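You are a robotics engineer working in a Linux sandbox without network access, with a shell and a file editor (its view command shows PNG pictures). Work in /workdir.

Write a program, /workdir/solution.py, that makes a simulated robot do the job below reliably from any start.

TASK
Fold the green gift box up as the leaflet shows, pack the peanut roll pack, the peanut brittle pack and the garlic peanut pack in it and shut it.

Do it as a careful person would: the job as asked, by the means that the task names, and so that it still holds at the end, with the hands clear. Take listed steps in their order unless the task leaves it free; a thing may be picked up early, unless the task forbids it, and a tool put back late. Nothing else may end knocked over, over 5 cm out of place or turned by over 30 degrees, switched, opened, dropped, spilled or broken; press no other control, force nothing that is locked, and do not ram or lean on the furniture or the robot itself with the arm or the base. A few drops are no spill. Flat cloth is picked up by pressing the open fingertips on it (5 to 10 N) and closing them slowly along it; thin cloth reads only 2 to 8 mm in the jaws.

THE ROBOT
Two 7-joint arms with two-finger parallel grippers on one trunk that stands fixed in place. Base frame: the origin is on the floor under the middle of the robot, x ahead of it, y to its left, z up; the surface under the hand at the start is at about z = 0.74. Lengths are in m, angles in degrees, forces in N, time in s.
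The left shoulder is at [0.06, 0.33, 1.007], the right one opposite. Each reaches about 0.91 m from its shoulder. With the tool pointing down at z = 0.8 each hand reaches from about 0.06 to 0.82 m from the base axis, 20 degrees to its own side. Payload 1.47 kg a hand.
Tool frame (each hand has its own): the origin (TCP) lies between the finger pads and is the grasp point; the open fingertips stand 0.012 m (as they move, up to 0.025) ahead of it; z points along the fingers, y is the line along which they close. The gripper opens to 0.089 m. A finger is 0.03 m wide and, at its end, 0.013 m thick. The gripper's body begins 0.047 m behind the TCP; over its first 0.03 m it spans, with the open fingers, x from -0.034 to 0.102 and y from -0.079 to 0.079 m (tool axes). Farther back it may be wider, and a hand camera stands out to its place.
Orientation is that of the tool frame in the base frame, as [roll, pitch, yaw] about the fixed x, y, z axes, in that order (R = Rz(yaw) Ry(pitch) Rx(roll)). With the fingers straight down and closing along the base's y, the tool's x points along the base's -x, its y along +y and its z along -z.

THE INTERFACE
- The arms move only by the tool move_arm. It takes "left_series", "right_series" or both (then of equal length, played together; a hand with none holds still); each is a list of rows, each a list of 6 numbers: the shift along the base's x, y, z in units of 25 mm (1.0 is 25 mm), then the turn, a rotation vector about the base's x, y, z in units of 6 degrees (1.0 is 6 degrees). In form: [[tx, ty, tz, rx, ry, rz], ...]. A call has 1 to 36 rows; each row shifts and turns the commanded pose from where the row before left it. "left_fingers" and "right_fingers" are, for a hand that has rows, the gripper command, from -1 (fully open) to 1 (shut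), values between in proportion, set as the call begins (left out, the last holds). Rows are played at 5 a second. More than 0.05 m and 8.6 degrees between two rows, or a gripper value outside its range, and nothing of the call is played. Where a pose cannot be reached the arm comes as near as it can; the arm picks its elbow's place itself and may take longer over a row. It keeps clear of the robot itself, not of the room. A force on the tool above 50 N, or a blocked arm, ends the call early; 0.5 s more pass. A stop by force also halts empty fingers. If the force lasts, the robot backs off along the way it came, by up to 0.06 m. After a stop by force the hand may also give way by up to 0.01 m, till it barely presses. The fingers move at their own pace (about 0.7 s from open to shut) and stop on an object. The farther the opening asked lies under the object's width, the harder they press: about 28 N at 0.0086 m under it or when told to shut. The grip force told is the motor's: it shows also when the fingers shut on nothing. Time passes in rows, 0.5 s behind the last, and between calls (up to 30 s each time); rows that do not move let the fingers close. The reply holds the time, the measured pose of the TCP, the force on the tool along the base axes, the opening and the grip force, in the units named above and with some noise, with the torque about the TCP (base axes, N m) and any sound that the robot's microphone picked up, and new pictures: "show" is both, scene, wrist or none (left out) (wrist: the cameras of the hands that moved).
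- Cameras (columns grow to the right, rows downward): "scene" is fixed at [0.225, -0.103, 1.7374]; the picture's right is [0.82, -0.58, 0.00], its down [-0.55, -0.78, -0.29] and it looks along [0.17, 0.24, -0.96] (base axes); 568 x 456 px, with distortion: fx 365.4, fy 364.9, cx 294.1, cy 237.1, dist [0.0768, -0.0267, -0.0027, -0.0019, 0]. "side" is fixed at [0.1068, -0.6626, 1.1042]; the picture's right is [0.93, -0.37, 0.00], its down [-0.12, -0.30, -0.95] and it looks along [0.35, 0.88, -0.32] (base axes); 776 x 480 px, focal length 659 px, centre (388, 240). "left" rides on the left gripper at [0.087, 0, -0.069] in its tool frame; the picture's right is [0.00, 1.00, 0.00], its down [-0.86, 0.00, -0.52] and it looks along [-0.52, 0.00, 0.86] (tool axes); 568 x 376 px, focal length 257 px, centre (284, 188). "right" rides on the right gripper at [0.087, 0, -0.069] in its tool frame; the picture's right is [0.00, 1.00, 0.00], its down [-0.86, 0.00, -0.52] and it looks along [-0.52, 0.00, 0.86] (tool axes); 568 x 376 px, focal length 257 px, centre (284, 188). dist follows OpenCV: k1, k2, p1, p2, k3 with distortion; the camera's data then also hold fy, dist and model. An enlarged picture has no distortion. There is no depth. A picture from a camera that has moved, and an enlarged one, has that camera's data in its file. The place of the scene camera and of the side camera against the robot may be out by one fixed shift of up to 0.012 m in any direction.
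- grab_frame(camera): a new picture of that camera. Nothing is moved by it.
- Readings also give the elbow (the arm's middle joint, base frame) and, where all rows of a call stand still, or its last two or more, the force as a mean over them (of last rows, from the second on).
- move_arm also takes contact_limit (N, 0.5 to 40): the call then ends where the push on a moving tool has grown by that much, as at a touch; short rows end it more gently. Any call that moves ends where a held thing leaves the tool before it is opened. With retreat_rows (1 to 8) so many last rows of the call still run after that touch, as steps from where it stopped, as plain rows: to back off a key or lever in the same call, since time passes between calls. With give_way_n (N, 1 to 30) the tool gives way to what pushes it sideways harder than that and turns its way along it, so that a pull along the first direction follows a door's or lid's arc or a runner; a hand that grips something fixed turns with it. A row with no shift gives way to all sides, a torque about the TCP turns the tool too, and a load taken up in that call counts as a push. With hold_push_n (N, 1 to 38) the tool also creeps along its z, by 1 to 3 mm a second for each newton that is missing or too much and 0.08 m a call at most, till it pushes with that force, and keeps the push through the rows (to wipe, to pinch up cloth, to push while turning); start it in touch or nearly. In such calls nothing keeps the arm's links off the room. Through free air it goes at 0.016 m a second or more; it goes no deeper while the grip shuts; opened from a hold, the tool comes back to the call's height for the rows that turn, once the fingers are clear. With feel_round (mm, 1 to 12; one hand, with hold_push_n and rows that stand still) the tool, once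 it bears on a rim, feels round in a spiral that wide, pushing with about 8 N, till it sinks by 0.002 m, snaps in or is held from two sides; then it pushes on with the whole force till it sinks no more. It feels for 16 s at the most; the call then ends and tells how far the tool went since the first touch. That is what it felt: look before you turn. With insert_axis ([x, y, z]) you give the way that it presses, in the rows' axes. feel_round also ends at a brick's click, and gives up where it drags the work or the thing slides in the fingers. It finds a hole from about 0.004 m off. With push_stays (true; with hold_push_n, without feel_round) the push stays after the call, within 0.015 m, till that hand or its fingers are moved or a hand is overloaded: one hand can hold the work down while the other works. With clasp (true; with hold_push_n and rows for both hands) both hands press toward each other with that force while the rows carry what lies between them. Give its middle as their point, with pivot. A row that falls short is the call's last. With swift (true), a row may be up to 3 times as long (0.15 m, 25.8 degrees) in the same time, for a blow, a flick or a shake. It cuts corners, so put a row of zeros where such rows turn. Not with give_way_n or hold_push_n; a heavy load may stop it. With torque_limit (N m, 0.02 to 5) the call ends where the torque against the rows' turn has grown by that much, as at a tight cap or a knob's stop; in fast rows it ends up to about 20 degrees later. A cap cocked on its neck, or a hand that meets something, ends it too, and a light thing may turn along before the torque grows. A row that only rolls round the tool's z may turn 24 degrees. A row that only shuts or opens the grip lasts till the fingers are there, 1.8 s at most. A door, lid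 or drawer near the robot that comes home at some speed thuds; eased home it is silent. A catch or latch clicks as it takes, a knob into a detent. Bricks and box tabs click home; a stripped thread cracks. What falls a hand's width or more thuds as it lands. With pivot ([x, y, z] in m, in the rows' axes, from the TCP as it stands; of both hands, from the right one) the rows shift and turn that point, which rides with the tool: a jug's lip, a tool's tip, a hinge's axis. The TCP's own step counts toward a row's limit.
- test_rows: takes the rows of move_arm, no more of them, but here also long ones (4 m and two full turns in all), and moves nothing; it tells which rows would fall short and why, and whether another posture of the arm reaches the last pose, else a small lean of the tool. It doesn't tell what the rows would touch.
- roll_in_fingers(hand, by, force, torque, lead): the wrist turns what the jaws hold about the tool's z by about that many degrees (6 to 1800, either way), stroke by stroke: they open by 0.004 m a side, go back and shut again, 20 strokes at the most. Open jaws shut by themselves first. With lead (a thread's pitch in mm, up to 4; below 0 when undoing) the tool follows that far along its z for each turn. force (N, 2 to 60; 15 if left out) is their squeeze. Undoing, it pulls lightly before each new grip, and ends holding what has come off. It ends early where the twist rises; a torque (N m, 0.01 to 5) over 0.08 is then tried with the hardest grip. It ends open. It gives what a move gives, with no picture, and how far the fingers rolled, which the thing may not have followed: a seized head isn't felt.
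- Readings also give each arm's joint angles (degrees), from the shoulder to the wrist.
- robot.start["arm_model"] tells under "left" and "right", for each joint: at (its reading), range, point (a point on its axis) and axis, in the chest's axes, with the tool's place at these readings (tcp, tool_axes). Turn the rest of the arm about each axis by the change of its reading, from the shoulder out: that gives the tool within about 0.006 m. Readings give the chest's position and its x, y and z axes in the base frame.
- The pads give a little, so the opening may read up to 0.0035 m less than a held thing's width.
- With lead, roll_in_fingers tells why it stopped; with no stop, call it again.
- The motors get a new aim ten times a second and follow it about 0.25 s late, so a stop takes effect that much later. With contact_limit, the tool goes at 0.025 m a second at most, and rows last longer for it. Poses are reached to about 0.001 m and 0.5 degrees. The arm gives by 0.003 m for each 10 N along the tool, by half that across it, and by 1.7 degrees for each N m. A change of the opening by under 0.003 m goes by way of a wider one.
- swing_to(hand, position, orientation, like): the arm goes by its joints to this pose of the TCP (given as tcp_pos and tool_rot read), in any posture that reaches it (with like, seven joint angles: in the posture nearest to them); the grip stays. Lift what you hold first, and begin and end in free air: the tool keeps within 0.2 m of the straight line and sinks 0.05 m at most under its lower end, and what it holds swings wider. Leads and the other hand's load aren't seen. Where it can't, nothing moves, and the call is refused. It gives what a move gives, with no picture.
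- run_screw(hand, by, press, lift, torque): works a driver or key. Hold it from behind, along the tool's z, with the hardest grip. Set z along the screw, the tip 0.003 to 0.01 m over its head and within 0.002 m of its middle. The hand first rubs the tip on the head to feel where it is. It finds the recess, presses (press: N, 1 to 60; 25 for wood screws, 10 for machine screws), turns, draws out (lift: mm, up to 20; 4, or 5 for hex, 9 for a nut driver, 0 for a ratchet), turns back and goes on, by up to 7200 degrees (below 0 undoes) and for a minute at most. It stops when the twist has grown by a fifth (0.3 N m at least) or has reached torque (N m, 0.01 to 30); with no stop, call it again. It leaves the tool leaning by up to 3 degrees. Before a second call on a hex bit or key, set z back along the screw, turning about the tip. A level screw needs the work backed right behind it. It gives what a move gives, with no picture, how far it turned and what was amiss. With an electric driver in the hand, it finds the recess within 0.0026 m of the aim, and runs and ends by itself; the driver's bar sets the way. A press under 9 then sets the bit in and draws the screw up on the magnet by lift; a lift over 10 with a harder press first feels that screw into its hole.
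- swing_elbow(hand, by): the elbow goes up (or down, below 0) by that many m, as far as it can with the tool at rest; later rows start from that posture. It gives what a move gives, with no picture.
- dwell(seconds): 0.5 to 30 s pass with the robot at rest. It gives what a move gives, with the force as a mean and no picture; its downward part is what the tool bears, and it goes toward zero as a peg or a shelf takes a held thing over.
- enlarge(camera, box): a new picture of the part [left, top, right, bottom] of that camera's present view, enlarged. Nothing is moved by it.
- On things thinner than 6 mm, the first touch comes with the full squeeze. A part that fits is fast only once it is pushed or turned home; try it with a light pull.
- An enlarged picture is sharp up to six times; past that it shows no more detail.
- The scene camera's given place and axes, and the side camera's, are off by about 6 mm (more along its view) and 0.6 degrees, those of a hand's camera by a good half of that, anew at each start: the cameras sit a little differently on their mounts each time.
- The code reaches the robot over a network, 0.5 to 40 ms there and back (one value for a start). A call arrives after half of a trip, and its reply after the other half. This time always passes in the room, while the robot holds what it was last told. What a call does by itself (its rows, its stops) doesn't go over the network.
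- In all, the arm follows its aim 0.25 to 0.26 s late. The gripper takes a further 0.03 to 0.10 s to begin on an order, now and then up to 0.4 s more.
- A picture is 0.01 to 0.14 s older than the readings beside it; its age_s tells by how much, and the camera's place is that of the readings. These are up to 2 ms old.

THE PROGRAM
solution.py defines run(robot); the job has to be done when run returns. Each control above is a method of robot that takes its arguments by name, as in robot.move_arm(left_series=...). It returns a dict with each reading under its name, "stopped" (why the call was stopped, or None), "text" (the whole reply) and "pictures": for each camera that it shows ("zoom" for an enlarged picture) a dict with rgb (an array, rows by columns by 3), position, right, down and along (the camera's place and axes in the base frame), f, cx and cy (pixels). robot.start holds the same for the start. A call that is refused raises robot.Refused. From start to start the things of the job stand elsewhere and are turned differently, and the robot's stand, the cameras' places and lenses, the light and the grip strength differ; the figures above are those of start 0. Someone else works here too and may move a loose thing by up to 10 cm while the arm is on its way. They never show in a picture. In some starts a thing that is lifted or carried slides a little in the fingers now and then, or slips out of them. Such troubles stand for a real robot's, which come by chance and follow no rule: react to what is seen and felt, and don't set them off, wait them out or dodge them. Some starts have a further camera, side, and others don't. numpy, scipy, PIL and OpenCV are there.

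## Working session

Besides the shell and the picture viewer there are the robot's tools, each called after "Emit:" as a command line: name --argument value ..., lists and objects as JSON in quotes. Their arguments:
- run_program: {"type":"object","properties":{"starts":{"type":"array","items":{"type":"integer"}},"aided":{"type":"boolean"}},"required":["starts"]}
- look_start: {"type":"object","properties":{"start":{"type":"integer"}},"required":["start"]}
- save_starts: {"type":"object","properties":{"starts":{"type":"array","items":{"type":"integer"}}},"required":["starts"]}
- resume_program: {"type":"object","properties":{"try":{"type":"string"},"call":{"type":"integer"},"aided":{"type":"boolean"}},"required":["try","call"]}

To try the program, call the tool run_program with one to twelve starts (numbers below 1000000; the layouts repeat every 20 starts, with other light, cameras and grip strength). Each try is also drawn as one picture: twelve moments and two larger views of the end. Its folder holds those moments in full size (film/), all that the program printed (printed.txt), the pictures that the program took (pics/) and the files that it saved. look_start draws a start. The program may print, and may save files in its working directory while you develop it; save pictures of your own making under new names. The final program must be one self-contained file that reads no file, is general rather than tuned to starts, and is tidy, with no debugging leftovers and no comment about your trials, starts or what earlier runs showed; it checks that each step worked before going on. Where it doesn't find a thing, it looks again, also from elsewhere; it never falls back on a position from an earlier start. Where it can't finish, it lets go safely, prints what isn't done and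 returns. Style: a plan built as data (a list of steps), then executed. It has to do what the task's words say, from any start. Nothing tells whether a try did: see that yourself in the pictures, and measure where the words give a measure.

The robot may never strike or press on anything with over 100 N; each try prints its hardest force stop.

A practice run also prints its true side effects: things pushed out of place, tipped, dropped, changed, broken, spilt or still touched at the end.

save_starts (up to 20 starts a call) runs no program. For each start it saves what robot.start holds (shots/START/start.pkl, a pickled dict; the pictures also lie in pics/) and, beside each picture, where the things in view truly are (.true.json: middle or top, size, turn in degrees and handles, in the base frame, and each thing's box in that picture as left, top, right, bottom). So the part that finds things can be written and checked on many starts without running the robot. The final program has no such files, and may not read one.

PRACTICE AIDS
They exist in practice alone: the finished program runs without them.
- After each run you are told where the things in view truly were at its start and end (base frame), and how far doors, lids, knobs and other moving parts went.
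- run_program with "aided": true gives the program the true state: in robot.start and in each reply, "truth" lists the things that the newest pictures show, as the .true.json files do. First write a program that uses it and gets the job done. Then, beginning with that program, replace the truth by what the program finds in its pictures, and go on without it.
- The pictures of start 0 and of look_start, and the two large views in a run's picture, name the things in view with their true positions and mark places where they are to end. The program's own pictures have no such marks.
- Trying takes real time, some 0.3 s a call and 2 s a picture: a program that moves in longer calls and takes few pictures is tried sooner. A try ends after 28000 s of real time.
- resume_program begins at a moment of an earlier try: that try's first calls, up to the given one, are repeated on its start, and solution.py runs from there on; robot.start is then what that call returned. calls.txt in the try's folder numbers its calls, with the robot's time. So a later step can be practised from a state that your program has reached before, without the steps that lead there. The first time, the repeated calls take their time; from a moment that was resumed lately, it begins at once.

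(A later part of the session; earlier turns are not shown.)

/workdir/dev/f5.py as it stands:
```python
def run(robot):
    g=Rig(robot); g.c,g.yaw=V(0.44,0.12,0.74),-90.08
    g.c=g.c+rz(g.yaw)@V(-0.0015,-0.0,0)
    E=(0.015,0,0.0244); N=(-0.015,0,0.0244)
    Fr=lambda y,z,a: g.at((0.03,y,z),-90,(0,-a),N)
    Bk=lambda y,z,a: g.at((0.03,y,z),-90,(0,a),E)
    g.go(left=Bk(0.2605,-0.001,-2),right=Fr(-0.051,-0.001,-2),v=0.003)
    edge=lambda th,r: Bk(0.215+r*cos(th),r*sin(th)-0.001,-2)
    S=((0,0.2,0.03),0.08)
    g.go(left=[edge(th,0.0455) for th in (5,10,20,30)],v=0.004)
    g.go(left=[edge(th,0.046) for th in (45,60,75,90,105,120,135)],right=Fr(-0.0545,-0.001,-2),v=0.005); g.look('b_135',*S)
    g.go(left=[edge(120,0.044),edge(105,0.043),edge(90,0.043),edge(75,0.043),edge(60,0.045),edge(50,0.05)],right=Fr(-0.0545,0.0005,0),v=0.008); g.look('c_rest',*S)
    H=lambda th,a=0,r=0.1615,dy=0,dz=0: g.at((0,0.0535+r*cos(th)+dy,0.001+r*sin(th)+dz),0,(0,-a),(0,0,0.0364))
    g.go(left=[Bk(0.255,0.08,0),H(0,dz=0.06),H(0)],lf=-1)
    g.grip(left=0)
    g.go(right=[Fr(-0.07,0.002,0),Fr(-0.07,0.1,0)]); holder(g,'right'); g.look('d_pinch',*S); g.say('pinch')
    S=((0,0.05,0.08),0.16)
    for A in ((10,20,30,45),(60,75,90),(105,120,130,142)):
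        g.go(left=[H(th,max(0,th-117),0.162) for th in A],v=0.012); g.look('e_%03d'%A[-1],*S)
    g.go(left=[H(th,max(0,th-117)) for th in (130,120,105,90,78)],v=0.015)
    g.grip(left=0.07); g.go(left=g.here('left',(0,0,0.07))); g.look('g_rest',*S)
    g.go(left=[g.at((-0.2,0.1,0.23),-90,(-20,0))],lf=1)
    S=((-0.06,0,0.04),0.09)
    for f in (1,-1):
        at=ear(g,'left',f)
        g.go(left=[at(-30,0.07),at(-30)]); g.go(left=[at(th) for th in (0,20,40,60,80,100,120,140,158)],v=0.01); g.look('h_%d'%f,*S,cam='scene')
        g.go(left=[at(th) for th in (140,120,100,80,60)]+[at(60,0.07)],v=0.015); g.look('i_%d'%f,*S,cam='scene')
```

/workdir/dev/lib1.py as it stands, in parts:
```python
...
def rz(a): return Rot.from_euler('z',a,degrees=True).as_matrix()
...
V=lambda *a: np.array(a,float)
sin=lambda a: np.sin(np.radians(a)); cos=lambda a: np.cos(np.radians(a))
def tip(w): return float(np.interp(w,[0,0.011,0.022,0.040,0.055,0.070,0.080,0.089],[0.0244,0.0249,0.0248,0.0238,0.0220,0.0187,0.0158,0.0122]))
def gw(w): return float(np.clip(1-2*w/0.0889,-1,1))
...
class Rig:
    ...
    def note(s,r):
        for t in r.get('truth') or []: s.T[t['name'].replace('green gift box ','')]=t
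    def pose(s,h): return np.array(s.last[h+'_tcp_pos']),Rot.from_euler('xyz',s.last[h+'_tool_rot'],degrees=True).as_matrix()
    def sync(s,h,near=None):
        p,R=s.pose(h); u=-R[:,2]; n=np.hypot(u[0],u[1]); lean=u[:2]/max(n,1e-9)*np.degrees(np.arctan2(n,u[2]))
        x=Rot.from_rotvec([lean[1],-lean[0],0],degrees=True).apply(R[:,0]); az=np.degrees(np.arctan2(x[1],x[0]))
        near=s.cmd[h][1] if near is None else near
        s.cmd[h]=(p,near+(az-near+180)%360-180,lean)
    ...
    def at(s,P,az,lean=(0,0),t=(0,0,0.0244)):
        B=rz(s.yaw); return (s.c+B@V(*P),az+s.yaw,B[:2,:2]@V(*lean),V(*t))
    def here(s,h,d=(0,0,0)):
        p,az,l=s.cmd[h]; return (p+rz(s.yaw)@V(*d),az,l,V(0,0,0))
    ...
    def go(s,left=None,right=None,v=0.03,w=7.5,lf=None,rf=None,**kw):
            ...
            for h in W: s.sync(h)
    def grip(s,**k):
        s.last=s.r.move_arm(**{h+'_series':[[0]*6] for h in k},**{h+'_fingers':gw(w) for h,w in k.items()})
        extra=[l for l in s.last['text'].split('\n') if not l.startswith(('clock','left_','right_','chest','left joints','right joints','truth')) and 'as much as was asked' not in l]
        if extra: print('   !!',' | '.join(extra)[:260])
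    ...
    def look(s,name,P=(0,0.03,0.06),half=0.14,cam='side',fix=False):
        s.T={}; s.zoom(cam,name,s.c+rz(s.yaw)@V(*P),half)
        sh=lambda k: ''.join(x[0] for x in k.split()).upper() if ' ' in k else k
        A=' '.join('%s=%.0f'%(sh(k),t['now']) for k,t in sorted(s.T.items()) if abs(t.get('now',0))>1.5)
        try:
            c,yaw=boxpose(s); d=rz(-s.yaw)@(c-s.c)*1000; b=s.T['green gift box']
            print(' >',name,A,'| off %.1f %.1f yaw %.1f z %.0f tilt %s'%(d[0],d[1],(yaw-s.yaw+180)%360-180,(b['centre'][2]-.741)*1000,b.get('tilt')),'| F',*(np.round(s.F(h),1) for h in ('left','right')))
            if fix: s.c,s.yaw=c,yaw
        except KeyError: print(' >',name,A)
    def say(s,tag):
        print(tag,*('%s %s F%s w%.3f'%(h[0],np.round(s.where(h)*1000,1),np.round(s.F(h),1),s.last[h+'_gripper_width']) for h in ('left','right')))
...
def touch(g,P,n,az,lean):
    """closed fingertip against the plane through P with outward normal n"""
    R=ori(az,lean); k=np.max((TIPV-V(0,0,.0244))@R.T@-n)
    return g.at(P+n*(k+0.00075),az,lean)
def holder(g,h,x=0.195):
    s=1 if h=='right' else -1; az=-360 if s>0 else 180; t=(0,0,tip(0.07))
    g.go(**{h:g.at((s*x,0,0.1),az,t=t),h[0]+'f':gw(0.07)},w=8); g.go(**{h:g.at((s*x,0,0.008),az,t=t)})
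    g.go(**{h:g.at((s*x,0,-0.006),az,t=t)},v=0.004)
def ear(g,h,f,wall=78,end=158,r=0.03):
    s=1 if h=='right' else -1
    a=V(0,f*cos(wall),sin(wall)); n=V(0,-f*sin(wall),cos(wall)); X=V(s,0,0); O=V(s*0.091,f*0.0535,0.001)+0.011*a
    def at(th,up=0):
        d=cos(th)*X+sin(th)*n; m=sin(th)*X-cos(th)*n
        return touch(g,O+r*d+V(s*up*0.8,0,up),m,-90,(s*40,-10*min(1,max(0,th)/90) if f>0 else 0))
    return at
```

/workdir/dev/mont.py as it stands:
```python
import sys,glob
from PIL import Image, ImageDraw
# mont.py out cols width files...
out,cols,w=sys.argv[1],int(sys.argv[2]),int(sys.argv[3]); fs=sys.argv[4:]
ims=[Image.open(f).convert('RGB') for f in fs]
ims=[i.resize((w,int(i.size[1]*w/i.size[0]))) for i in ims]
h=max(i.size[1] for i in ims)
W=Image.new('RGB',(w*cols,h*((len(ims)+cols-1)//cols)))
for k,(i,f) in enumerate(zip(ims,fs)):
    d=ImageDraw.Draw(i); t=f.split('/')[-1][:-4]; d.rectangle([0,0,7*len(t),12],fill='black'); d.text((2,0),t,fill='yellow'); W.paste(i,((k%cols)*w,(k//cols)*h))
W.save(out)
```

Emit:
resume_program --try "017_start5" --call 29 --aided true

```text
start 5: the program crashed; ended at 83 s after 19 calls; force stops 0; side effects: gb flap is still touched; gb right inner is still touched; picture: runs/020_start5/film.png
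truly, at the start (base frame, m): green gift box middle [0.468, 0.118, 0.741], turned -73.0 degrees; peanut roll pack middle [0.457, -0.369, 0.754], turned -22.0 degrees; green gift box inside top [0.472, 0.119, 0.742], turned -73.0 degrees; peanut brittle pack middle [0.491, -0.294, 0.754], turned -25.0 degrees; garlic peanut pack middle [0.524, -0.219, 0.754], turned -28.0 degrees; green gift box front wall middle [0.39, 0.095, 0.741], turned to 0.0 degrees (shut 90.0, open 0.0); green gift box left outer wall middle [0.433, 0.235, 0.741], turned to -0.0 degrees (shut 90.0, open 0.0); green gift box back wall middle [0.547, 0.141, 0.741], turned to -0.0 degrees (shut 90.0, open 0.0); green gift box left front ear middle [0.358, 0.205, 0.741], turned to -0.0 degrees (shut 90.0, open 0.0); green gift box left wall top middle [0.424, 0.265, 0.741], turned to 0.0 degrees (shut 90.0, open 0.0); green gift box left back ear middle [0.512, 0.251, 0.741], turned to 0.0 degrees (shut 90.0, open 0.0); green gift box right outer wall middle [0.503, 0.001, 0.741], turned to -0.0 degrees (shut 90.0, open 0.0); green gift box right front ear middle [0.423, -0.014, 0.741], turned to -0.0 degrees (shut 90.0, open 0.0); green gift box left inner wall middle [0.416, 0.294, 0.741], turned to 0.0 degrees (shut 90.0, open 0.0); snack tray middle [0.491, -0.294, 0.746], turned -24.0 degrees; green gift box right back ear middle [0.577, 0.031, 0.741], turned to 0.0 degrees (shut 90.0, open 0.0)
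truly, at the end (base frame, m): green gift box middle [0.436, 0.124, 0.742], turned -90.0 degrees; peanut roll pack middle [0.457, -0.369, 0.754], turned -22.0 degrees; green gift box inside top [0.44, 0.124, 0.743], turned -90.0 degrees; peanut brittle pack middle [0.491, -0.294, 0.754], turned -25.0 degrees; garlic peanut pack middle [0.524, -0.219, 0.754], turned -28.0 degrees; green gift box tuck flap middle [0.411, 0.123, 0.909], turned to -28.7 degrees (shut 90.0, open 0.0); green gift box right inner wall middle [0.436, -0.059, 0.741], turned to 0.2 degrees (shut 90.0, open 0.0); green gift box right wall top middle [0.436, -0.029, 0.741], turned to -0.0 degrees (shut 90.0, open 0.0); green gift box right outer wall middle [0.436, 0.002, 0.741], turned to 0.2 degrees (shut 90.0, open 0.0); green gift box lid middle [0.439, 0.123, 0.839], turned to 6.7 degrees (shut 90.0, open 0.0); green gift box right back ear middle [0.478, 0.009, 0.765], turned to 0.2 degrees (shut 90.0, open 0.0); green gift box right front ear middle [0.376, 0.01, 0.767], turned to -4.5 degrees (shut 90.0, open 0.0); green gift box right lid wing middle [0.438, 0.017, 0.839], turned to 0.1 degrees (shut 90.0, open 0.0); green gift box left lid wing middle [0.439, 0.229, 0.841], turned to 0.1 degrees (shut 90.0, open 0.0); green gift box front wall middle [0.378, 0.124, 0.77], turned to 80.0 degrees (shut 90.0, open 0.0); green gift box back wall middle [0.478, 0.124, 0.768], turned to 114.5 degrees (shut 90.0, open 0.0)
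truly, parts that move: green gift box front wall turns from 90 (shut) to 0 (open) degrees: 0 at the start, 0 to 94 on the way, 80 at the end; green gift box left outer wall turns from 90 (shut) to 0 (open) degrees: -0 at the start, -0 to 0.1 on the way, 0 at the end; green gift box back wall turns from 90 (shut) to 0 (open) degrees: -0 at the start, -0 to 114.5 on the way, 114.5 at the end; green gift box left front ear turns from 90 (shut) to 0 (open) degrees: -0 at the start, -4.5 to -0 on the way, -4.5 at the end; green gift box left wall top turns from 90 (shut) to 0 (open) degrees: 0 at the start, 0 to 0 on the way, 0 at the end; green gift box left back ear turns from 90 (shut) to 0 (open) degrees: 0 at the start, 0 to 0.1 on the way, 0.1 at the end; green gift box right outer wall turns from 90 (shut) to 0 (open) degrees: -0 at the start, -3.5 to 0.2 on the way, 0.2 at the end; green gift box right front ear turns from 90 (shut) to 0 (open) degrees: -0 at the start, -4.5 to -0 on the way, -4.5 at the end
 > b_135 FW=92 LFE=-4 RFE=-4 TF=143 | off -1.6 1.4 yaw -0.0 z 0 tilt 0 | F [-0.2  1.6  0.5] [-0.7 -3.2  2.6]
 > c_rest FW=88 LFE=-4 RFE=-4 TF=74 | off -0.5 4.8 yaw 0.1 z 1 tilt 1 | F [-0.6 -1.  -0.8] [ 0.2 -0.2 -0.1]
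 > d_pinch RFE=-4 TF=90 | off -2.0 -3.1 yaw -0.3 z 0 tilt 0 | F [-0.7  0.4  0.7] [ 0.1 -2.6 14.2]
pinch l [  1.8 211.8  11.3] F[-0.7  0.4  0.7] w0.002 r [196.7   4.9  -4.5] F[ 0.1 -2.6 14.2] w0.072
 > e_045 BW=37 lid=11 RFE=-4 RIW=2 ROW=-4 TF=42 | off -2.5 -3.3 yaw -0.2 z 4 tilt 0 | F [-0.2  0.9 -0.2] [ 0.6 -3.1 16. ]
 > e_090 BW=85 FW=80 lid=8 RFE=-4 TF=-2 | off -2.6 -3.7 yaw -0.0 z 1 tilt 0 | F [0.4 0.6 1. ] [ 0.4 -2.7 14.8]
   !! left hand out of reach, approached as far as the arm can: row 8 (row 8: the arm would meet the other arm; short by 0.004 m and 0.0 degrees)
Traceback (most recent call last):
  File "solution.py", line 140, in run
    g.go(left=[H(th,max(0,th-117),0.162) for th in A],v=0.012); g.look('e_%03d'%A[-1],*S)
    ~~~~^^^^^^^^^^^^^^^^^^^^^^^^^^^^^^^^^^^^^^^^^^^^^^^^^^^^^^
  File "solution.py", line 56, in go
    if 'out of reach' in s.last['text']: raise RuntimeError('short')
                                         ^^^^^^^^^^^^^^^^^^^^^^^^^^^
RuntimeError: short
```

```bash
cd /workdir; python3 - <<'EOF'
s=open('dev/lib1.py').read()
s=s.replace("""t=(0,0,tip(0.07))
    g.go(**{h:g.at((s*x,0,0.1),az,t=t),h[0]+'f':gw(0.07)},w=8); g.go(**{h:g.at((s*x,0,0.008),az,t=t)})
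    g.go(**{h:g.at((s*x,0,-0.006),az,t=t)},v=0.004)""","""t=(0.015,0,tip(0.07)); L=(s*15,0)
    g.go(**{h:g.at((s*x,0,0.1),az,L,t=t),h[0]+'f':gw(0.07)},w=8); g.go(**{h:g.at((s*x,0,0.008),az,L,t=t)}); g.trim(h)
    g.go(**{h:g.at((s*x,0,-0.005),az,L,t=t)},v=0.004)""").replace("x=0.195","x=0.203")
s=s.replace("    def grip(s,**k):","""    def trim(s,*hs):
        s.last=s.r.move_arm(**{h+'_series':[[0]*6] for h in hs})
        for h in hs:
            d=s.pose(h)[0]-s.cmd[h][0]
            if np.linalg.norm(d)>0.001: print('   trim',h,np.round(d*1000,1))
            s.sync(h)
    def grip(s,**k):""")
open('dev/lib1.py','w').write(s)
s=open('dev/f5.py').read()
s=s.replace("g.at((0,0.0535+r*cos(th)+dy","g.at((-0.045,0.0535+r*cos(th)+dy").replace("g.go(left=[Bk(0.255,0.08,0),H(0,dz=0.06),H(0)],lf=-1)","g.go(left=[Bk(0.255,0.08,0),H(0,dz=0.06)],lf=-1); g.trim('left'); g.go(left=H(0))")
open('dev/f5.py','w').write(s)
EOF
cat dev/lib1.py dev/f5.py > solution.py
```

```text
(no output)
```

Emit:
resume_program --try "017_start5" --call 29 --aided true

```text
start 5: the program ran to its end; ended at 117 s after 39 calls; force stops 0; side effects: gb right inner is still touched; picture: runs/021_start5/film.png
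truly, at the start (base frame, m): green gift box middle [0.468, 0.118, 0.741], turned -73.0 degrees; peanut roll pack middle [0.457, -0.369, 0.754], turned -22.0 degrees; green gift box inside top [0.472, 0.119, 0.742], turned -73.0 degrees; peanut brittle pack middle [0.491, -0.294, 0.754], turned -25.0 degrees; garlic peanut pack middle [0.524, -0.219, 0.754], turned -28.0 degrees; green gift box front wall middle [0.39, 0.095, 0.741], turned to 0.0 degrees (shut 90.0, open 0.0); green gift box left outer wall middle [0.433, 0.235, 0.741], turned to -0.0 degrees (shut 90.0, open 0.0); green gift box back wall middle [0.547, 0.141, 0.741], turned to -0.0 degrees (shut 90.0, open 0.0); green gift box left front ear middle [0.358, 0.205, 0.741], turned to -0.0 degrees (shut 90.0, open 0.0); green gift box left wall top middle [0.424, 0.265, 0.741], turned to 0.0 degrees (shut 90.0, open 0.0); green gift box left back ear middle [0.512, 0.251, 0.741], turned to 0.0 degrees (shut 90.0, open 0.0); green gift box right outer wall middle [0.503, 0.001, 0.741], turned to -0.0 degrees (shut 90.0, open 0.0); green gift box right front ear middle [0.423, -0.014, 0.741], turned to -0.0 degrees (shut 90.0, open 0.0); green gift box left inner wall middle [0.416, 0.294, 0.741], turned to 0.0 degrees (shut 90.0, open 0.0); snack tray middle [0.491, -0.294, 0.746], turned -24.0 degrees; green gift box right back ear middle [0.577, 0.031, 0.741], turned to 0.0 degrees (shut 90.0, open 0.0)
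truly, at the end (base frame, m): green gift box middle [0.44, 0.121, 0.741], turned -91.0 degrees; peanut roll pack middle [0.457, -0.369, 0.754], turned -22.0 degrees; green gift box inside top [0.444, 0.121, 0.742], turned -91.0 degrees; peanut brittle pack middle [0.491, -0.294, 0.754], turned -25.0 degrees; garlic peanut pack middle [0.524, -0.219, 0.754], turned -28.0 degrees; green gift box right inner wall middle [0.439, -0.062, 0.741], turned to 0.1 degrees (shut 90.0, open 0.0); green gift box right wall top middle [0.439, -0.031, 0.741], turned to -0.2 degrees (shut 90.0, open 0.0); green gift box right outer wall middle [0.439, -0.001, 0.741], turned to -0.0 degrees (shut 90.0, open 0.0); green gift box right front ear middle [0.376, 0.008, 0.766], turned to -4.5 degrees (shut 90.0, open 0.0); green gift box right back ear middle [0.519, 0.006, 0.746], turned to 0.5 degrees (shut 90.0, open 0.0); green gift box left inner wall middle [0.442, 0.305, 0.741], turned to 0.0 degrees (shut 90.0, open 0.0); green gift box left wall top middle [0.442, 0.274, 0.741], turned to 0.0 degrees (shut 90.0, open 0.0); green gift box left front ear middle [0.401, 0.217, 0.774], turned to 79.1 degrees (shut 90.0, open 0.0); green gift box left outer wall middle [0.442, 0.243, 0.741], turned to 0.0 degrees (shut 90.0, open 0.0); green gift box left back ear middle [0.521, 0.235, 0.746], turned to -0.4 degrees (shut 90.0, open 0.0); green gift box right lid wing middle [0.602, 0.014, 0.762], turned to 0.1 degrees (shut 90.0, open 0.0)
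truly, parts that move: green gift box front wall turns from 90 (shut) to 0 (open) degrees: 0 at the start, 0 to 93.6 on the way, 73.4 at the end; green gift box left outer wall turns from 90 (shut) to 0 (open) degrees: -0 at the start, -0 to -0 on the way, 0 at the end; green gift box back wall turns from 90 (shut) to 0 (open) degrees: -0 at the start, -0 to 84.3 on the way, 10.6 at the end; green gift box left front ear turns from 90 (shut) to 0 (open) degrees: -0 at the start, -4.5 to 155.4 on the way, 79.1 at the end; green gift box left wall top turns from 90 (shut) to 0 (open) degrees: 0 at the start, 0 to 0 on the way, 0 at the end; green gift box left back ear turns from 90 (shut) to 0 (open) degrees: 0 at the start, -0.4 to 0.1 on the way, -0.4 at the end; green gift box right outer wall turns from 90 (shut) to 0 (open) degrees: -0 at the start, -2.4 to -0 on the way, -0 at the end; green gift box right front ear turns from 90 (shut) to 0 (open) degrees: -0 at the start, -4.5 to -0 on the way, -4.5 at the end
 > b_135 FW=92 LFE=-4 RFE=-4 TF=143 | off -1.7 2.3 yaw -0.1 z 0 tilt 0 | F [-0.2  1.3 -0.1] [ 0.3 -3.6  2.5]
 > c_rest FW=88 LFE=-4 RFE=-4 TF=74 | off -1.0 4.7 yaw -0.1 z 1 tilt 1 | F [-0.5 -2.1  0. ] [-0.3 -0.2 -0.4]
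   trim left [-3.2 -1.2 -1.8]
   trim right [ 3.1 -1.3  0.9]
 > d_pinch RFE=-4 TF=90 | off -2.7 -0.7 yaw -0.2 z 0 tilt 0 | F [0.4 1.2 1.2] [ 1.3 -1.3 16.1]
pinch l [-44.9 214.3  13.9] F[0.4 1.2 1.2] w0.002 r [186.6   2.8  -0.7] F[ 1.3 -1.3 16.1] w0.072
 > e_045 BW=37 lid=11 RFE=-4 ROW=-2 TF=42 | off -2.7 -1.2 yaw -0.1 z 2 tilt 0 | F [-1.3  0.6 -0.7] [-0.3 -1.5 16. ]
 > e_090 BW=84 lid=8 RFE=-4 TF=-3 | off -2.6 -1.2 yaw 0.1 z 0 tilt 0 | F [-1.1  0.7 -0.9] [ 0.2 -1.5 14.8]
 > e_142 FW=80 LFE=-4 lid=7 RFE=-4 TF=-30 | off -2.6 -0.8 yaw 0.0 z 0 tilt 0 | F [-2.9  1.4 -0.2] [ 1.7 -1.7 15.3]
 > g_rest BW=65 FW=80 RFE=-4 TF=11 | off -2.0 0.4 yaw -0.4 z 0 tilt 0 | F [-0.   0.6 -0.6] [ 1.4 -1.9 15.2]
 > h_1 BW=11 LFE=-4 RFE=-4 | off 0.5 -1.4 yaw -0.1 z 0 tilt 0 | F [0.3 0.7 0.1] [ 3.5 -1.3 14.2]
 > i_1 LFE=-4 RFE=-4 | off 0.5 -1.4 yaw -0.1 z 0 tilt 0 | F [-0.3  0.3  0.3] [ 2.5 -1.7 14.6]
 > h_-1 FW=73 LFE=155 RFE=-4 | off 0.1 0.4 yaw -0.4 z 0 tilt 0 | F [-0.4  0.6  0.4] [ 1.9 -1.4 14. ]
 > i_-1 LFE=79 RFE=-4 | off 0.1 0.4 yaw -0.4 z 0 tilt 0 | F [-0.3  0.5 -0.3] [ 1.7 -1.2 14.9]
```

```bash
cd /workdir; R=runs/021_start5; python3 dev/mont.py v/m.png 3 520 $R/e_090.png $R/e_142.png $R/g_rest.png $R/h_1.png $R/h_-1.png $R/i_-1.png; grep -n enlarge $R/calls.txt | cut -d' ' -f1 | tr '\n' ' '
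```

```text
8:8 15:15 17:17 19:19 21:21 23:23 25:25 29:29 34:34 36:36 46:46 48:48 50:50 52:52 56:56 61:61 63:63 66:66 68:68 
```

View /workdir/v/m.png

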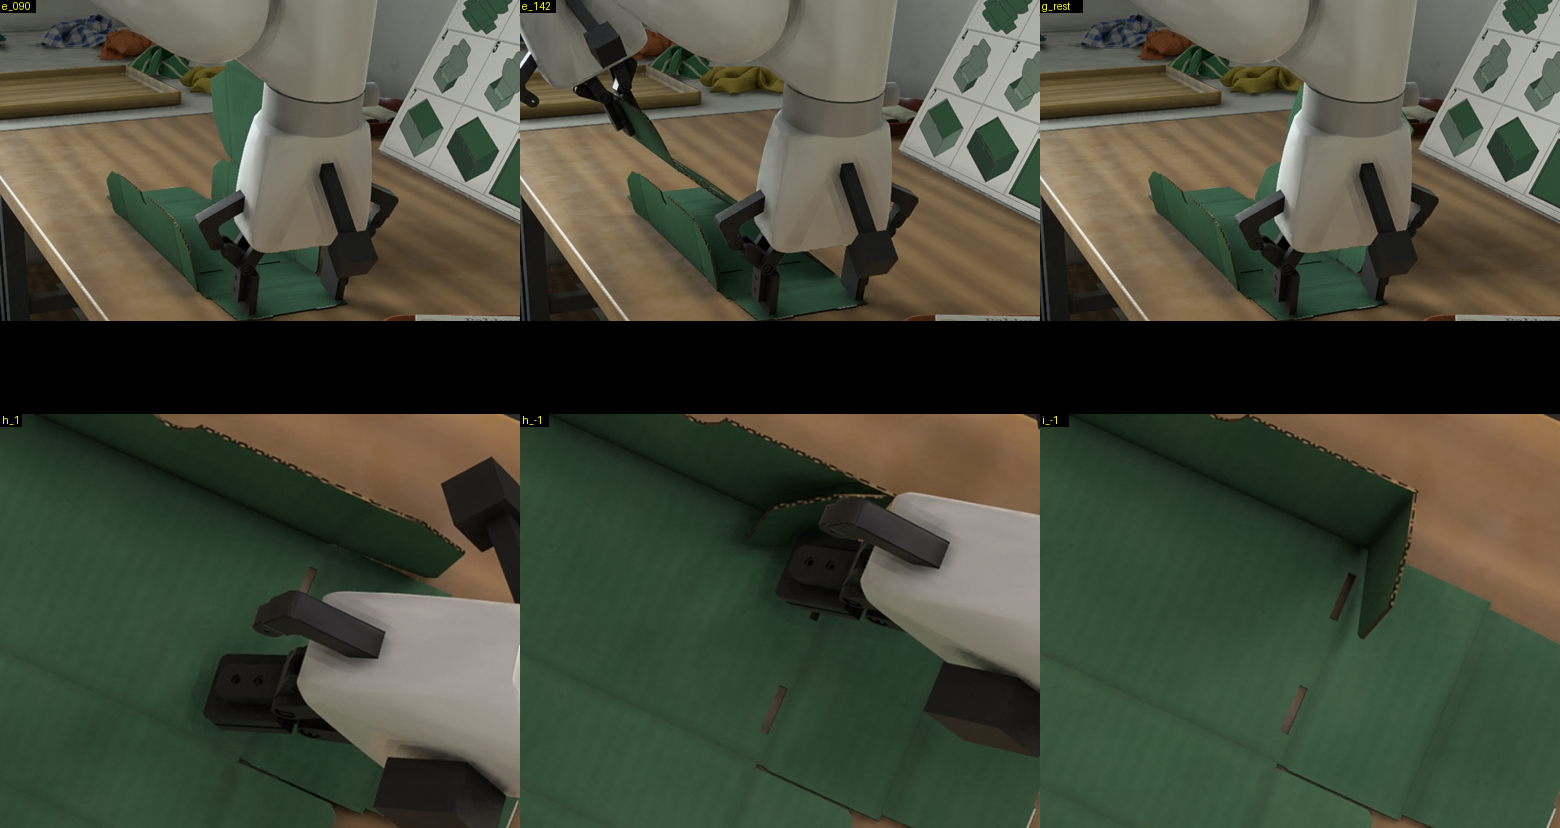

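```bash
cd /workdir
python3 - <<'EOF'
s=open('/workdir/dev/lib1.py').read()
i=s.index('def ear(g')
s=s[:i]+'''def ear(g,h,f,wall=78,r=0.033):
    s=1 if h=='right' else -1
    a=V(0,f*cos(wall),sin(wall)); n=V(0,-f*sin(wall),cos(wall)); X=V(s,0,0); O=V(s*0.091,f*0.0535,0.001)+0.007*a
    def at(th,d=(0,0,0)):
        u=cos(th)*X+sin(th)*n; m=sin(th)*X-cos(th)*n
        return touch(g,O+r*u+V(s*d[0],f*d[1],d[2]),m,-90,(s*45,-10*min(1,max(0,th)/90) if f>0 else 0))
    return at
def ears(g,h):
    s=1 if h=='right' else -1; S=((s*0.06,0,0.04),0.09)
    for f in (1,-1):
        at=ear(g,h,f)
        g.go(**{h:[at(0,(0.08,0.025,0.09)),at(0,(0.06,0.025,0.01))]}); g.trim(h); g.go(**{h:[at(0,(0.0,0.025,0.002))]})
        g.go(**{h:[at(th) for th in (0,20,40,60,80,100)]},v=0.01); g.look('h%s%d_100'%(h[0],f),*S,cam='scene')
        g.go(**{h:[at(th) for th in (120,135,150)]},v=0.01); g.look('h%s%d_150'%(h[0],f),*S,cam='scene')
        g.go(**{h:[at(th) for th in (135,120,100,80,60)]+[at(60,(0.06,0,0.07))]},v=0.015); g.look('i%s%d'%(h[0],f),*S,cam='scene')
'''
open('/workdir/dev/lib1.py','w').write(s)
EOF
cat > dev/f6.py <<'EOF'
def run(robot):
    g=Rig(robot); g.c,g.yaw=V(0.44,0.12,0.74),-90.08
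    g.c=g.c+rz(g.yaw)@V(-0.0035,0.0004,0); g.yaw-=0.4
    def Y(r,th,a=0):
        return touch(g,V(-0.04,0.0535+r*cos(th),0.001+r*sin(th)),V(0,sin(th),-cos(th)),90,(-12,a))
    g.go(left=[g.at((-0.05,0.1,0.25),45),g.at((-0.04,0.2,0.24),90,(-12,0)),g.at((-0.04,0.19,0.17),90,(-12,0))],lf=1); g.trim('left')
    S=((0,0.0,0.08),0.15)
    g.go(left=[Y(0.19,th) for th in (65,80,95,110,122)]+[Y(0.14,125),Y(0.09,128),Y(0.047,130)],v=0.015); g.look('a_130',*S,cam='scene')
    g.go(left=[Y(0.047,th) for th in (140,150,158)],v=0.005); g.look('b_158',*S,cam='scene')
    g.go(left=[Y(0.047,145),Y(0.047,130),Y(0.09,128),Y(0.14,125)]+[Y(0.19,th) for th in (122,110,95,80,68)]+[g.at((-0.2,0.17,0.2),90,(-12,0))],v=0.02); g.look('c_rest',*S,cam='scene')
    g.go(left=g.at((-0.22,0.1,0.17),-90,(-20,0)),w=8)
    ears(g,'left')
EOF
cat dev/lib1.py dev/f6.py > solution.py
```

```text
(no output)
```

Emit:
resume_program --try "021_start5" --call 56 --aided true

```text
start 5: the program ran to its end; ended at 143 s after 28 calls; force stops 0; side effects: gb right inner is still touched; picture: runs/022_start5/film.png
truly, at the start (base frame, m): green gift box middle [0.468, 0.118, 0.741], turned -73.0 degrees; peanut roll pack middle [0.457, -0.369, 0.754], turned -22.0 degrees; green gift box inside top [0.472, 0.119, 0.742], turned -73.0 degrees; peanut brittle pack middle [0.491, -0.294, 0.754], turned -25.0 degrees; garlic peanut pack middle [0.524, -0.219, 0.754], turned -28.0 degrees; green gift box front wall middle [0.39, 0.095, 0.741], turned to 0.0 degrees (shut 90.0, open 0.0); green gift box left outer wall middle [0.433, 0.235, 0.741], turned to -0.0 degrees (shut 90.0, open 0.0); green gift box back wall middle [0.547, 0.141, 0.741], turned to -0.0 degrees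 (shut 90.0, open 0.0); green gift box left front ear middle [0.358, 0.205, 0.741], turned to -0.0 degrees (shut 90.0, open 0.0); green gift box left wall top middle [0.424, 0.265, 0.741], turned to 0.0 degrees (shut 90.0, open 0.0); green gift box left back ear middle [0.512, 0.251, 0.741], turned to 0.0 degrees (shut 90.0, open 0.0); green gift box right outer wall middle [0.503, 0.001, 0.741], turned to -0.0 degrees (shut 90.0, open 0.0); green gift box right front ear middle [0.423, -0.014, 0.741], turned to -0.0 degrees (shut 90.0, open 0.0); green gift box left inner wall middle [0.416, 0.294, 0.741], turned to 0.0 degrees (shut 90.0, open 0.0); snack tray middle [0.491, -0.294, 0.746], turned -24.0 degrees; green gift box right back ear middle [0.577, 0.031, 0.741], turned to 0.0 degrees (shut 90.0, open 0.0)
truly, at the end (base frame, m): green gift box middle [0.416, 0.12, 0.741], turned -83.0 degrees; peanut roll pack middle [0.457, -0.369, 0.754], turned -22.0 degrees; green gift box inside top [0.42, 0.12, 0.742], turned -83.0 degrees; peanut brittle pack middle [0.491, -0.294, 0.754], turned -25.0 degrees; garlic peanut pack middle [0.524, -0.219, 0.754], turned -28.0 degrees; green gift box right inner wall middle [0.437, -0.062, 0.741], turned to 0.1 degrees (shut 90.0, open 0.0); green gift box right wall top middle [0.433, -0.032, 0.741], turned to -0.1 degrees (shut 90.0, open 0.0); green gift box right outer wall middle [0.43, -0.002, 0.741], turned to -0.0 degrees (shut 90.0, open 0.0); green gift box right back ear middle [0.489, 0.013, 0.767], turned to -2.1 degrees (shut 90.0, open 0.0); green gift box left inner wall middle [0.395, 0.301, 0.742], turned to 0.4 degrees (shut 90.0, open 0.0); green gift box right front ear middle [0.369, -0.001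, 0.767], turned to -4.4 degrees (shut 90.0, open 0.0); green gift box left wall top middle [0.399, 0.271, 0.741], turned to 0.7 degrees (shut 90.0, open 0.0); green gift box left back ear middle [0.46, 0.239, 0.768], turned to 6.5 degrees (shut 90.0, open 0.0); green gift box left outer wall middle [0.402, 0.241, 0.741], turned to -0.0 degrees (shut 90.0, open 0.0); green gift box left lid wing middle [0.498, 0.229, 0.846], turned to -48.4 degrees (shut 90.0, open 0.0); green gift box left front ear middle [0.343, 0.226, 0.767], turned to -4.9 degrees (shut 90.0, open 0.0)
truly, parts that move: green gift box front wall turns from 90 (shut) to 0 (open) degrees: 0 at the start, 0 to 93.6 on the way, 79.9 at the end; green gift box left outer wall turns from 90 (shut) to 0 (open) degrees: -0 at the start, -2 to 0.1 on the way, -0 at the end; green gift box back wall turns from 90 (shut) to 0 (open) degrees: -0 at the start, -0 to 148 on the way, 76.4 at the end; green gift box left front ear turns from 90 (shut) to 0 (open) degrees: -0 at the start, -5.2 to -0 on the way, -4.9 at the end; green gift box left wall top turns from 90 (shut) to 0 (open) degrees: 0 at the start, 0 to 0.7 on the way, 0.7 at the end; green gift box left back ear turns from 90 (shut) to 0 (open) degrees: 0 at the start, -9.6 to 6.5 on the way, 6.5 at the end; green gift box right outer wall turns from 90 (shut) to 0 (open) degrees: -0 at the start, -2.1 to 1.4 on the way, -0 at the end; green gift box right front ear turns from 90 (shut) to 0 (open) degrees: -0 at the start, -4.5 to -0 on the way, -4.4 at the end
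 > a_130 BW=129 FW=80 lid=2 RFE=-4 | off -0.4 -0.0 yaw 0.0 z 0 tilt 0 | F [-0.1 -1.4  2.7] [ 1.3 -1.7 15.4]
 > b_158 BW=148 FW=80 LBE=-10 lid=2 RBE=-10 RFE=-4 | off -0.5 -1.2 yaw 0.4 z 0 tilt 0 | F [-1.9  5.3  9.1] [ 1.7 -3.1 15.4]
 > c_rest BW=77 FW=80 RFE=-4 TF=10 | off -0.6 -1.7 yaw 0.6 z 0 tilt 0 | F [ 0.  -0.1 -0.4] [ 1.2 -2.8 15.5]
   trim left [ 0.4 -0.   0.9]
 > hl1_100 BW=105 LBE=6 LLW=-55 LOW=-2 RBE=-2 RFE=-4 | off 4.0 -30.1 yaw 8.3 z 2 tilt 1 | F [-5.8  0.7  1.8] [ 4.4 -1.5 14. ]
 > hl1_150 BW=109 LBE=6 LLW=-98 LOW=-2 RBE=-2 RFE=-4 | off 4.8 -31.6 yaw 8.9 z 1 tilt 1 | F [-2.1  0.5  1.7] [ 2.2 -0.3 14.3]
 > il1 LBE=6 LLW=-48 RBE=-2 RFE=-4 | off 4.8 -32.0 yaw 9.0 z 0 tilt 0 | F [-0.9 -0.   0.5] [ 2.6 -0.8 14.7]
   trim left [ 0.3 -1.6  0.5]
 > hl-1_100 LBE=6 LFE=-5 LLW=-48 RBE=-2 RFE=-4 | off 4.1 -24.4 yaw 7.0 z 0 tilt 0 | F [ 0.3 -0.3  0.3] [ 2.8 -0.1 12.4]
 > hl-1_150 BW=76 LBE=6 LFE=-5 RBE=-2 RFE=-4 | off 4.1 -24.4 yaw 7.1 z 0 tilt 0 | F [0.5 0.5 0.2] [ 2.  -0.2 13. ]
 > il-1 LBE=6 LFE=-5 LLW=-48 RBE=-2 RFE=-4 | off 4.1 -24.6 yaw 7.0 z 0 tilt 0 | F [ 0.2 -0.3  0.5] [ 1.2 -0.1 12.7]
```

```bash
cd /workdir; R=runs/022_start5; ls $R/film | head -20; python3 dev/mont.py v/m.png 3 520 $R/c_rest.png $R/hl1_100.png $R/hl1_150.png; grep -n enlarge $R/calls.txt | cut -d' ' -f1 | tr '\n' ' '
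```

```text
00_44s.png
01_52s.png
02_71s.png
03_78s.png
04_86s.png
05_92s.png
06_102s.png
07_112s.png
08_119s.png
09_126s.png
10_143s.png
11_143s.png
8:8 15:15 17:17 19:19 21:21 23:23 25:25 29:29 34:34 36:36 46:46 48:48 50:50 52:52 56:56 61:61 63:63 65:65 71:71 73:73 75:75 80:80 82:82 84:84 
```

View /workdir/v/m.png

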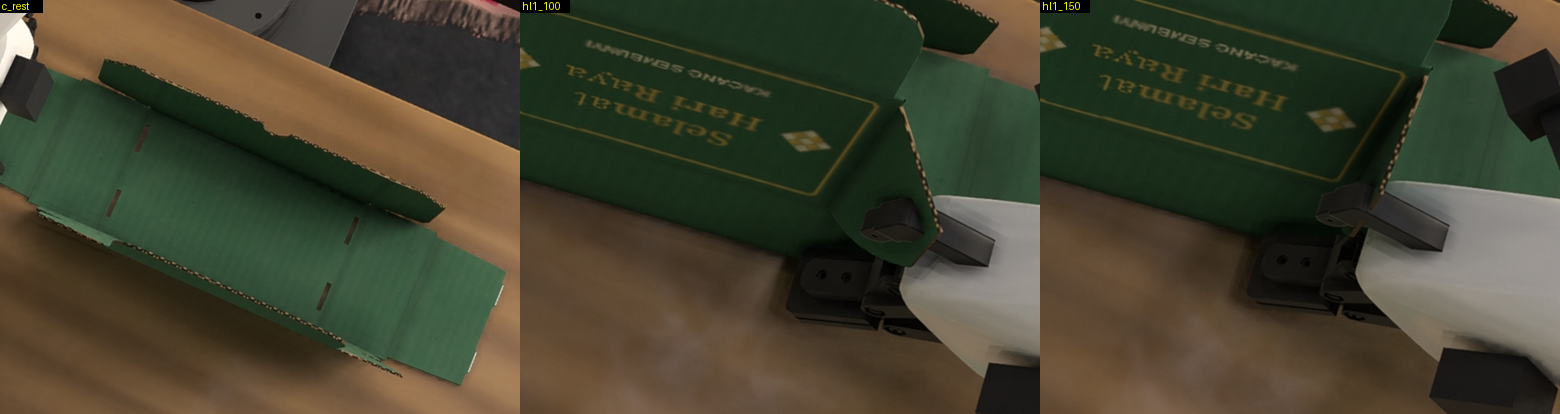

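```bash
cd /workdir
python3 - <<'EOF'
s=open('/workdir/dev/lib1.py').read()
i=s.index('def ear(g')
s=s[:i]+'''def baseholder(g,h):
    s=1 if h=='right' else -1; t=(0,0,tip(0.06))
    g.go(**{h:g.at((s*0.035,0.0,0.12),-90,t=t),h[0]+'f':gw(0.06)},w=8); g.go(**{h:g.at((s*0.035,0.005,0.012),-90,t=t)}); g.trim(h)
    g.go(**{h:g.at((s*0.035,0.005,-0.004),-90,t=t)},v=0.004)
def ear(g,h,f,wall=80,r=0.037):
    s=1 if h=='right' else -1
    a=V(0,f*cos(wall),sin(wall)); n=V(0,-f*sin(wall),cos(wall)); X=V(s,0,0); O=V(s*0.091,f*0.0535,0.001)+0.008*a
    def at(th,d=(0,0,0)):
        u=cos(th)*X+sin(th)*n; m=sin(th)*X-cos(th)*n
        P=O+r*u; P[2]=0.0105+0.002*sin(th)
        return touch(g,P+V(s*d[0],f*d[1],d[2]),m,-90,(s*45,f*np.interp(th,[30,100,130],[15,0,-10 if f>0 else 0])))
    return at
def ears(g,h,fine=True):
    s=1 if h=='right' else -1; S=((s*0.06,0,0.04),0.09)
    for f in (1,-1):
        at=ear(g,h,f)
        g.go(**{h:[at(0,(0.08,0.02,0.09)),at(0,(0.06,0.02,0.01))]}); g.trim(h); g.go(**{h:[at(0,(0.0,0.02,0.002))]})
        for A in (((0,15,30),(45,60),(80,100,115,130),(140,150)) if fine else ((0,15,30,45,60,80,100,115,130,140,150),)):
            g.go(**{h:[at(th) for th in A]},v=0.01); g.look('h%s%d_%03d'%(h[0],f,A[-1]),*S,cam='scene')
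        g.go(**{h:[at(th) for th in (135,120,100,80,60)]+[at(60,(0.06,0,0.07))]},v=0.015); g.look('i%s%d'%(h[0],f),*S,cam='scene')
'''
s=s.replace("""A=' '.join('%s=%.0f'%(sh(k),t['now']) for k,t in sorted(s.T.items()) if abs(t.get('now',0))>1.5)""","""
        if 'back wall' not in s.T or 'front wall' not in s.T:
            c=s.cams[cam]; d=s.c+V(0,0,0.03)-c['position']; z=d@c['along']; u=int(c['cx']+c['f']*(d@c['right'])/z); v=int(c['cy']+c['f']*(d@c['down'])/z)
            s.note(s.r.enlarge(camera=cam,box=[u-20,v-20,u+20,v+20]))
        A=' '.join('%s=%.0f'%(sh(k),t['now']) for k,t in sorted(s.T.items()) if abs(t.get('now',0))>1.5)""")
open('/workdir/dev/lib1.py','w').write(s)
EOF
cat > dev/f7.py <<'EOF'
def run(robot):
    g=Rig(robot); g.c,g.yaw=V(0.44,0.12,0.74),-90.08
    g.look('a',cam='scene',fix=True)
    g.go(right=g.here('right',(0,0,0.03))); g.go(right=g.here('right',(0,0,0.1)))
    g.go(left=g.at((-0.24,0.1,0.17),-90,(-20,0)),right=g.at((0.22,-0.05,0.17),-90),w=8)
    baseholder(g,'right'); g.look('b',cam='scene',fix=True); print(g.c,g.yaw)
    ears(g,'left')
EOF
cat dev/lib1.py dev/f7.py > solution.py
```

```text
(no output)
```

Emit:
resume_program --try "022_start5" --call 65 --aided true

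```text
start 5: the program ran to its end; ended at 157 s after 37 calls; force stops 0; side effects: gb is still touched; picture: runs/023_start5/film.png
truly, at the start (base frame, m): green gift box middle [0.468, 0.118, 0.741], turned -73.0 degrees; peanut roll pack middle [0.457, -0.369, 0.754], turned -22.0 degrees; green gift box inside top [0.472, 0.119, 0.742], turned -73.0 degrees; peanut brittle pack middle [0.491, -0.294, 0.754], turned -25.0 degrees; garlic peanut pack middle [0.524, -0.219, 0.754], turned -28.0 degrees; green gift box front wall middle [0.39, 0.095, 0.741], turned to 0.0 degrees (shut 90.0, open 0.0); green gift box left outer wall middle [0.433, 0.235, 0.741], turned to -0.0 degrees (shut 90.0, open 0.0); green gift box back wall middle [0.547, 0.141, 0.741], turned to -0.0 degrees (shut 90.0, open 0.0); green gift box left front ear middle [0.358, 0.205, 0.741], turned to -0.0 degrees (shut 90.0, open 0.0); green gift box left wall top middle [0.424, 0.265, 0.741], turned to 0.0 degrees (shut 90.0, open 0.0); green gift box left back ear middle [0.512, 0.251, 0.741], turned to 0.0 degrees (shut 90.0, open 0.0); green gift box right outer wall middle [0.503, 0.001, 0.741], turned to -0.0 degrees (shut 90.0, open 0.0); green gift box right front ear middle [0.423, -0.014, 0.741], turned to -0.0 degrees (shut 90.0, open 0.0); green gift box left inner wall middle [0.416, 0.294, 0.741], turned to 0.0 degrees (shut 90.0, open 0.0); snack tray middle [0.491, -0.294, 0.746], turned -24.0 degrees; green gift box right back ear middle [0.577, 0.031, 0.741], turned to 0.0 degrees (shut 90.0, open 0.0)
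truly, at the end (base frame, m): green gift box middle [0.439, 0.125, 0.741], turned -90.0 degrees; peanut roll pack middle [0.457, -0.369, 0.754], turned -22.0 degrees; green gift box inside top [0.443, 0.125, 0.742], turned -90.0 degrees; peanut brittle pack middle [0.491, -0.294, 0.754], turned -25.0 degrees; garlic peanut pack middle [0.524, -0.219, 0.754], turned -28.0 degrees; green gift box back wall middle [0.502, 0.125, 0.768], turned to 69.4 degrees (shut 90.0, open 0.0); green gift box front wall middle [0.378, 0.125, 0.768], turned to 74.6 degrees (shut 90.0, open 0.0); green gift box right outer wall middle [0.439, 0.003, 0.741], turned to 0.0 degrees (shut 90.0, open 0.0); green gift box right back ear middle [0.502, 0.01, 0.766], turned to -1.4 degrees (shut 90.0, open 0.0); green gift box left inner wall middle [0.439, 0.308, 0.741], turned to 0.0 degrees (shut 90.0, open 0.0); green gift box right front ear middle [0.376, 0.011, 0.766], turned to -4.4 degrees (shut 90.0, open 0.0); green gift box left wall top middle [0.439, 0.277, 0.741], turned to 0.1 degrees (shut 90.0, open 0.0); green gift box right wall top middle [0.438, -0.028, 0.741], turned to -0.1 degrees (shut 90.0, open 0.0); green gift box left front ear middle [0.401, 0.221, 0.773], turned to 77.5 degrees (shut 90.0, open 0.0); green gift box lid middle [0.53, 0.124, 0.844], turned to 1.0 degrees (shut 90.0, open 0.0); green gift box left outer wall middle [0.439, 0.247, 0.741], turned to -0.0 degrees (shut 90.0, open 0.0)
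truly, parts that move: green gift box front wall turns from 90 (shut) to 0 (open) degrees: 0 at the start, 0 to 82.6 on the way, 74.6 at the end; green gift box left outer wall turns from 90 (shut) to 0 (open) degrees: -0 at the start, -0 to 0.1 on the way, -0 at the end; green gift box back wall turns from 90 (shut) to 0 (open) degrees: -0 at the start, -0 to 148 on the way, 69.4 at the end; green gift box left front ear turns from 90 (shut) to 0 (open) degrees: -0 at the start, -4.5 to 150.8 on the way, 77.5 at the end; green gift box left wall top turns from 90 (shut) to 0 (open) degrees: 0 at the start, 0 to 0.1 on the way, 0.1 at the end; green gift box left back ear turns from 90 (shut) to 0 (open) degrees: 0 at the start, -9.6 to 147 on the way, 75.1 at the end; green gift box right outer wall turns from 90 (shut) to 0 (open) degrees: -0 at the start, -0.4 to -0 on the way, 0 at the end; green gift box right front ear turns from 90 (shut) to 0 (open) degrees: -0 at the start, -4.5 to -0 on the way, -4.4 at the end
 > a BW=77 FW=80 RFE=-4 TF=10 | off -4.1 -1.3 yaw 0.2 z 0 tilt 0 | F [-0.4  0.5 -0.4] [ 0.8 -3.3 15.7]
   !! stopped in row 1 (right hand): the held thing left the tool; the commanded pose is now the measured one
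 > b BW=77 FW=80 RFE=-4 | off -0.1 -0.3 yaw -0.3 z 0 tilt 0 | F [-0.1  0.2  0.6] [ 2.3 -0.6  9.8]
[0.4384 0.1242 0.74  ] -90.19569725317453
   trim left [-0.7 -2.2 -0.7]
 > hl1_030 BW=78 FW=80 LBE=30 RFE=-4 | off -0.1 -0.0 yaw -0.0 z 0 tilt 0 | F [-0.3  2.6  2.1] [ 1.3 -0.7 10.4]
 > hl1_060 BW=78 FW=80 LBE=60 LFE=-4 RFE=-4 | off -0.4 -0.2 yaw 0.3 z 0 tilt 0 | F [-0.1  0.6 -0.5] [ 1.9 -1.8  9.9]
 > hl1_130 BW=71 FW=80 LBE=129 LFE=-4 RFE=-4 | off -0.4 -0.2 yaw 0.3 z 0 tilt 0 | F [-0.5 -0.3  0.7] [ 2.5 -1.1  9.8]
 > hl1_150 BW=69 FW=80 LBE=147 LFE=-4 RFE=-4 | off -0.4 -0.2 yaw 0.3 z 0 tilt 0 | F [-0.8 -0.5  0.1] [ 1.7 -0.5  9.5]
 > il1 BW=69 FW=80 LBE=75 RFE=-4 | off -0.3 -0.1 yaw 0.4 z 0 tilt 0 | F [-0.1  0.2 -0.8] [ 2.1  0.  10.1]
   trim left [ 0.8 -0.4 -0.6]
 > hl-1_030 BW=69 FW=82 LBE=75 LFE=30 RFE=-4 | off -0.5 -0.1 yaw 0.3 z 0 tilt 0 | F [ 0.  -3.1  3.9] [ 2.5 -0.3  9.2]
 > hl-1_060 BW=69 FW=83 LBE=75 LFE=59 RFE=-4 | off -0.4 0.3 yaw 0.0 z 0 tilt 0 | F [ 0.5 -1.3 -1.3] [ 2.1 -0.3  9.5]
 > hl-1_130 BW=69 FW=78 LBE=75 LFE=131 RFE=-4 | off -0.5 0.3 yaw 0.1 z 0 tilt 0 | F [-0.7 -0.2 -0.4] [ 1.4 -0.2  9.6]
 > hl-1_150 BW=69 FW=76 LBE=75 LFE=151 RFE=-4 | off -0.5 0.3 yaw 0.1 z 0 tilt 0 | F [ 0.  -0.7 -0.3] [ 1.8 -0.4 10.2]
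 > il-1 BW=69 FW=75 LFE=78 RFE=-4 | off -0.5 0.3 yaw 0.1 z 0 tilt 0 | F [ 0.3 -1.3 -0.5] [ 1.7 -0.3 10.6]
```

```bash
cd /workdir; tail -1 runs/023_start5/calls.txt
cat >> dev/lib1.py <<'EOF'
def sides(g,P,az,lean,t=(0,0,0.0244)):
    """mirrored poses; arguments are those of the right hand"""
    return dict(right=g.at(P,az,lean,t),left=g.at((-P[0],P[1],P[2]),-180-az,(-lean[0],lean[1]),(t[0],-t[1],t[2])))
def both(g,L,**k):
    L=[sides(g,*a) for a in L]; return g.go(left=[d['left'] for d in L],right=[d['right'] for d in L],**k)
EOF
cat > dev/f8.py <<'EOF'
def run(robot):
    g=Rig(robot); g.c,g.yaw=V(0.4384,0.1242,0.74),-90.0
    g.go(right=g.here('right',(0,0,0.12))); g.go(right=g.at((0.24,0.05,0.17),-90,(20,0)),rf=1)
    baseholder(g,'left')
    ears(g,'right',False)
    g.go(right=[g.at((0.13,-0.1,0.1),-90,(20,-20)),g.at((0.06,-0.1,0.045),-90,(30,-20))]); g.go(right=touch(g,V(0.06,-0.052,0.04),V(0,-1,0),-90,(30,-20)),v=0.01)
    g.go(right=[g.at((0.06,-0.1,0.045),-90,(30,-20)),g.at((0.2,-0.08,0.12),-90,(45,0)),g.at((0.2,0.12,0.1),-90,(45,15)),g.at((0.075,0.12,0.04),-90,(45,25))]); g.go(right=touch(g,V(0.075,0.056,0.035),V(0,1,0),-90,(45,25)),v=0.01)
    g.look('j',cam='scene')
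    g.go(right=[g.at((0.075,0.12,0.04),-90,(45,25)),g.at((0.22,0.12,0.1),-90,(30,15)),g.at((0.24,0,0.1),-90)])
    g.go(left=g.here('left',(0,0,0.12))); g.go(left=g.at((-0.24,0,0.12),-90),lf=1)
    g.look('k',cam='scene',fix=True); print(g.c,g.yaw)
    E=(0.015,0,0.0244)
    both(g,[((0.224,0,0.1),-180,(-2,0),E),((0.224,0,0.01),-180,(-2,0),E)]); g.trim('left','right')
    both(g,[((0.224,0,-0.001),-180,(-2,0),E),((0.207,0,-0.001),-180,(-2,0),E)],v=0.003); g.say('clasp')
    edge=lambda th,r: ((0.1527+r*cos(th),0,r*sin(th)-0.001),-180,(-2,0),E)
    S=((0.1,0,0.04),0.12)
    both(g,[edge(th,0.055) for th in (5,10,20,30)],v=0.004); g.look('l_30',*S,cam='scene')
    both(g,[edge(th,0.056) for th in (45,60)],v=0.004); g.look('l_60',*S,cam='scene')
    both(g,[edge(45,0.059),edge(30,0.063),edge(20,0.072)],v=0.006); g.look('l_rest',*S,cam='scene')
EOF
cat dev/lib1.py dev/f8.py > solution.py
```

```text
102 156.9 s enlarge
```

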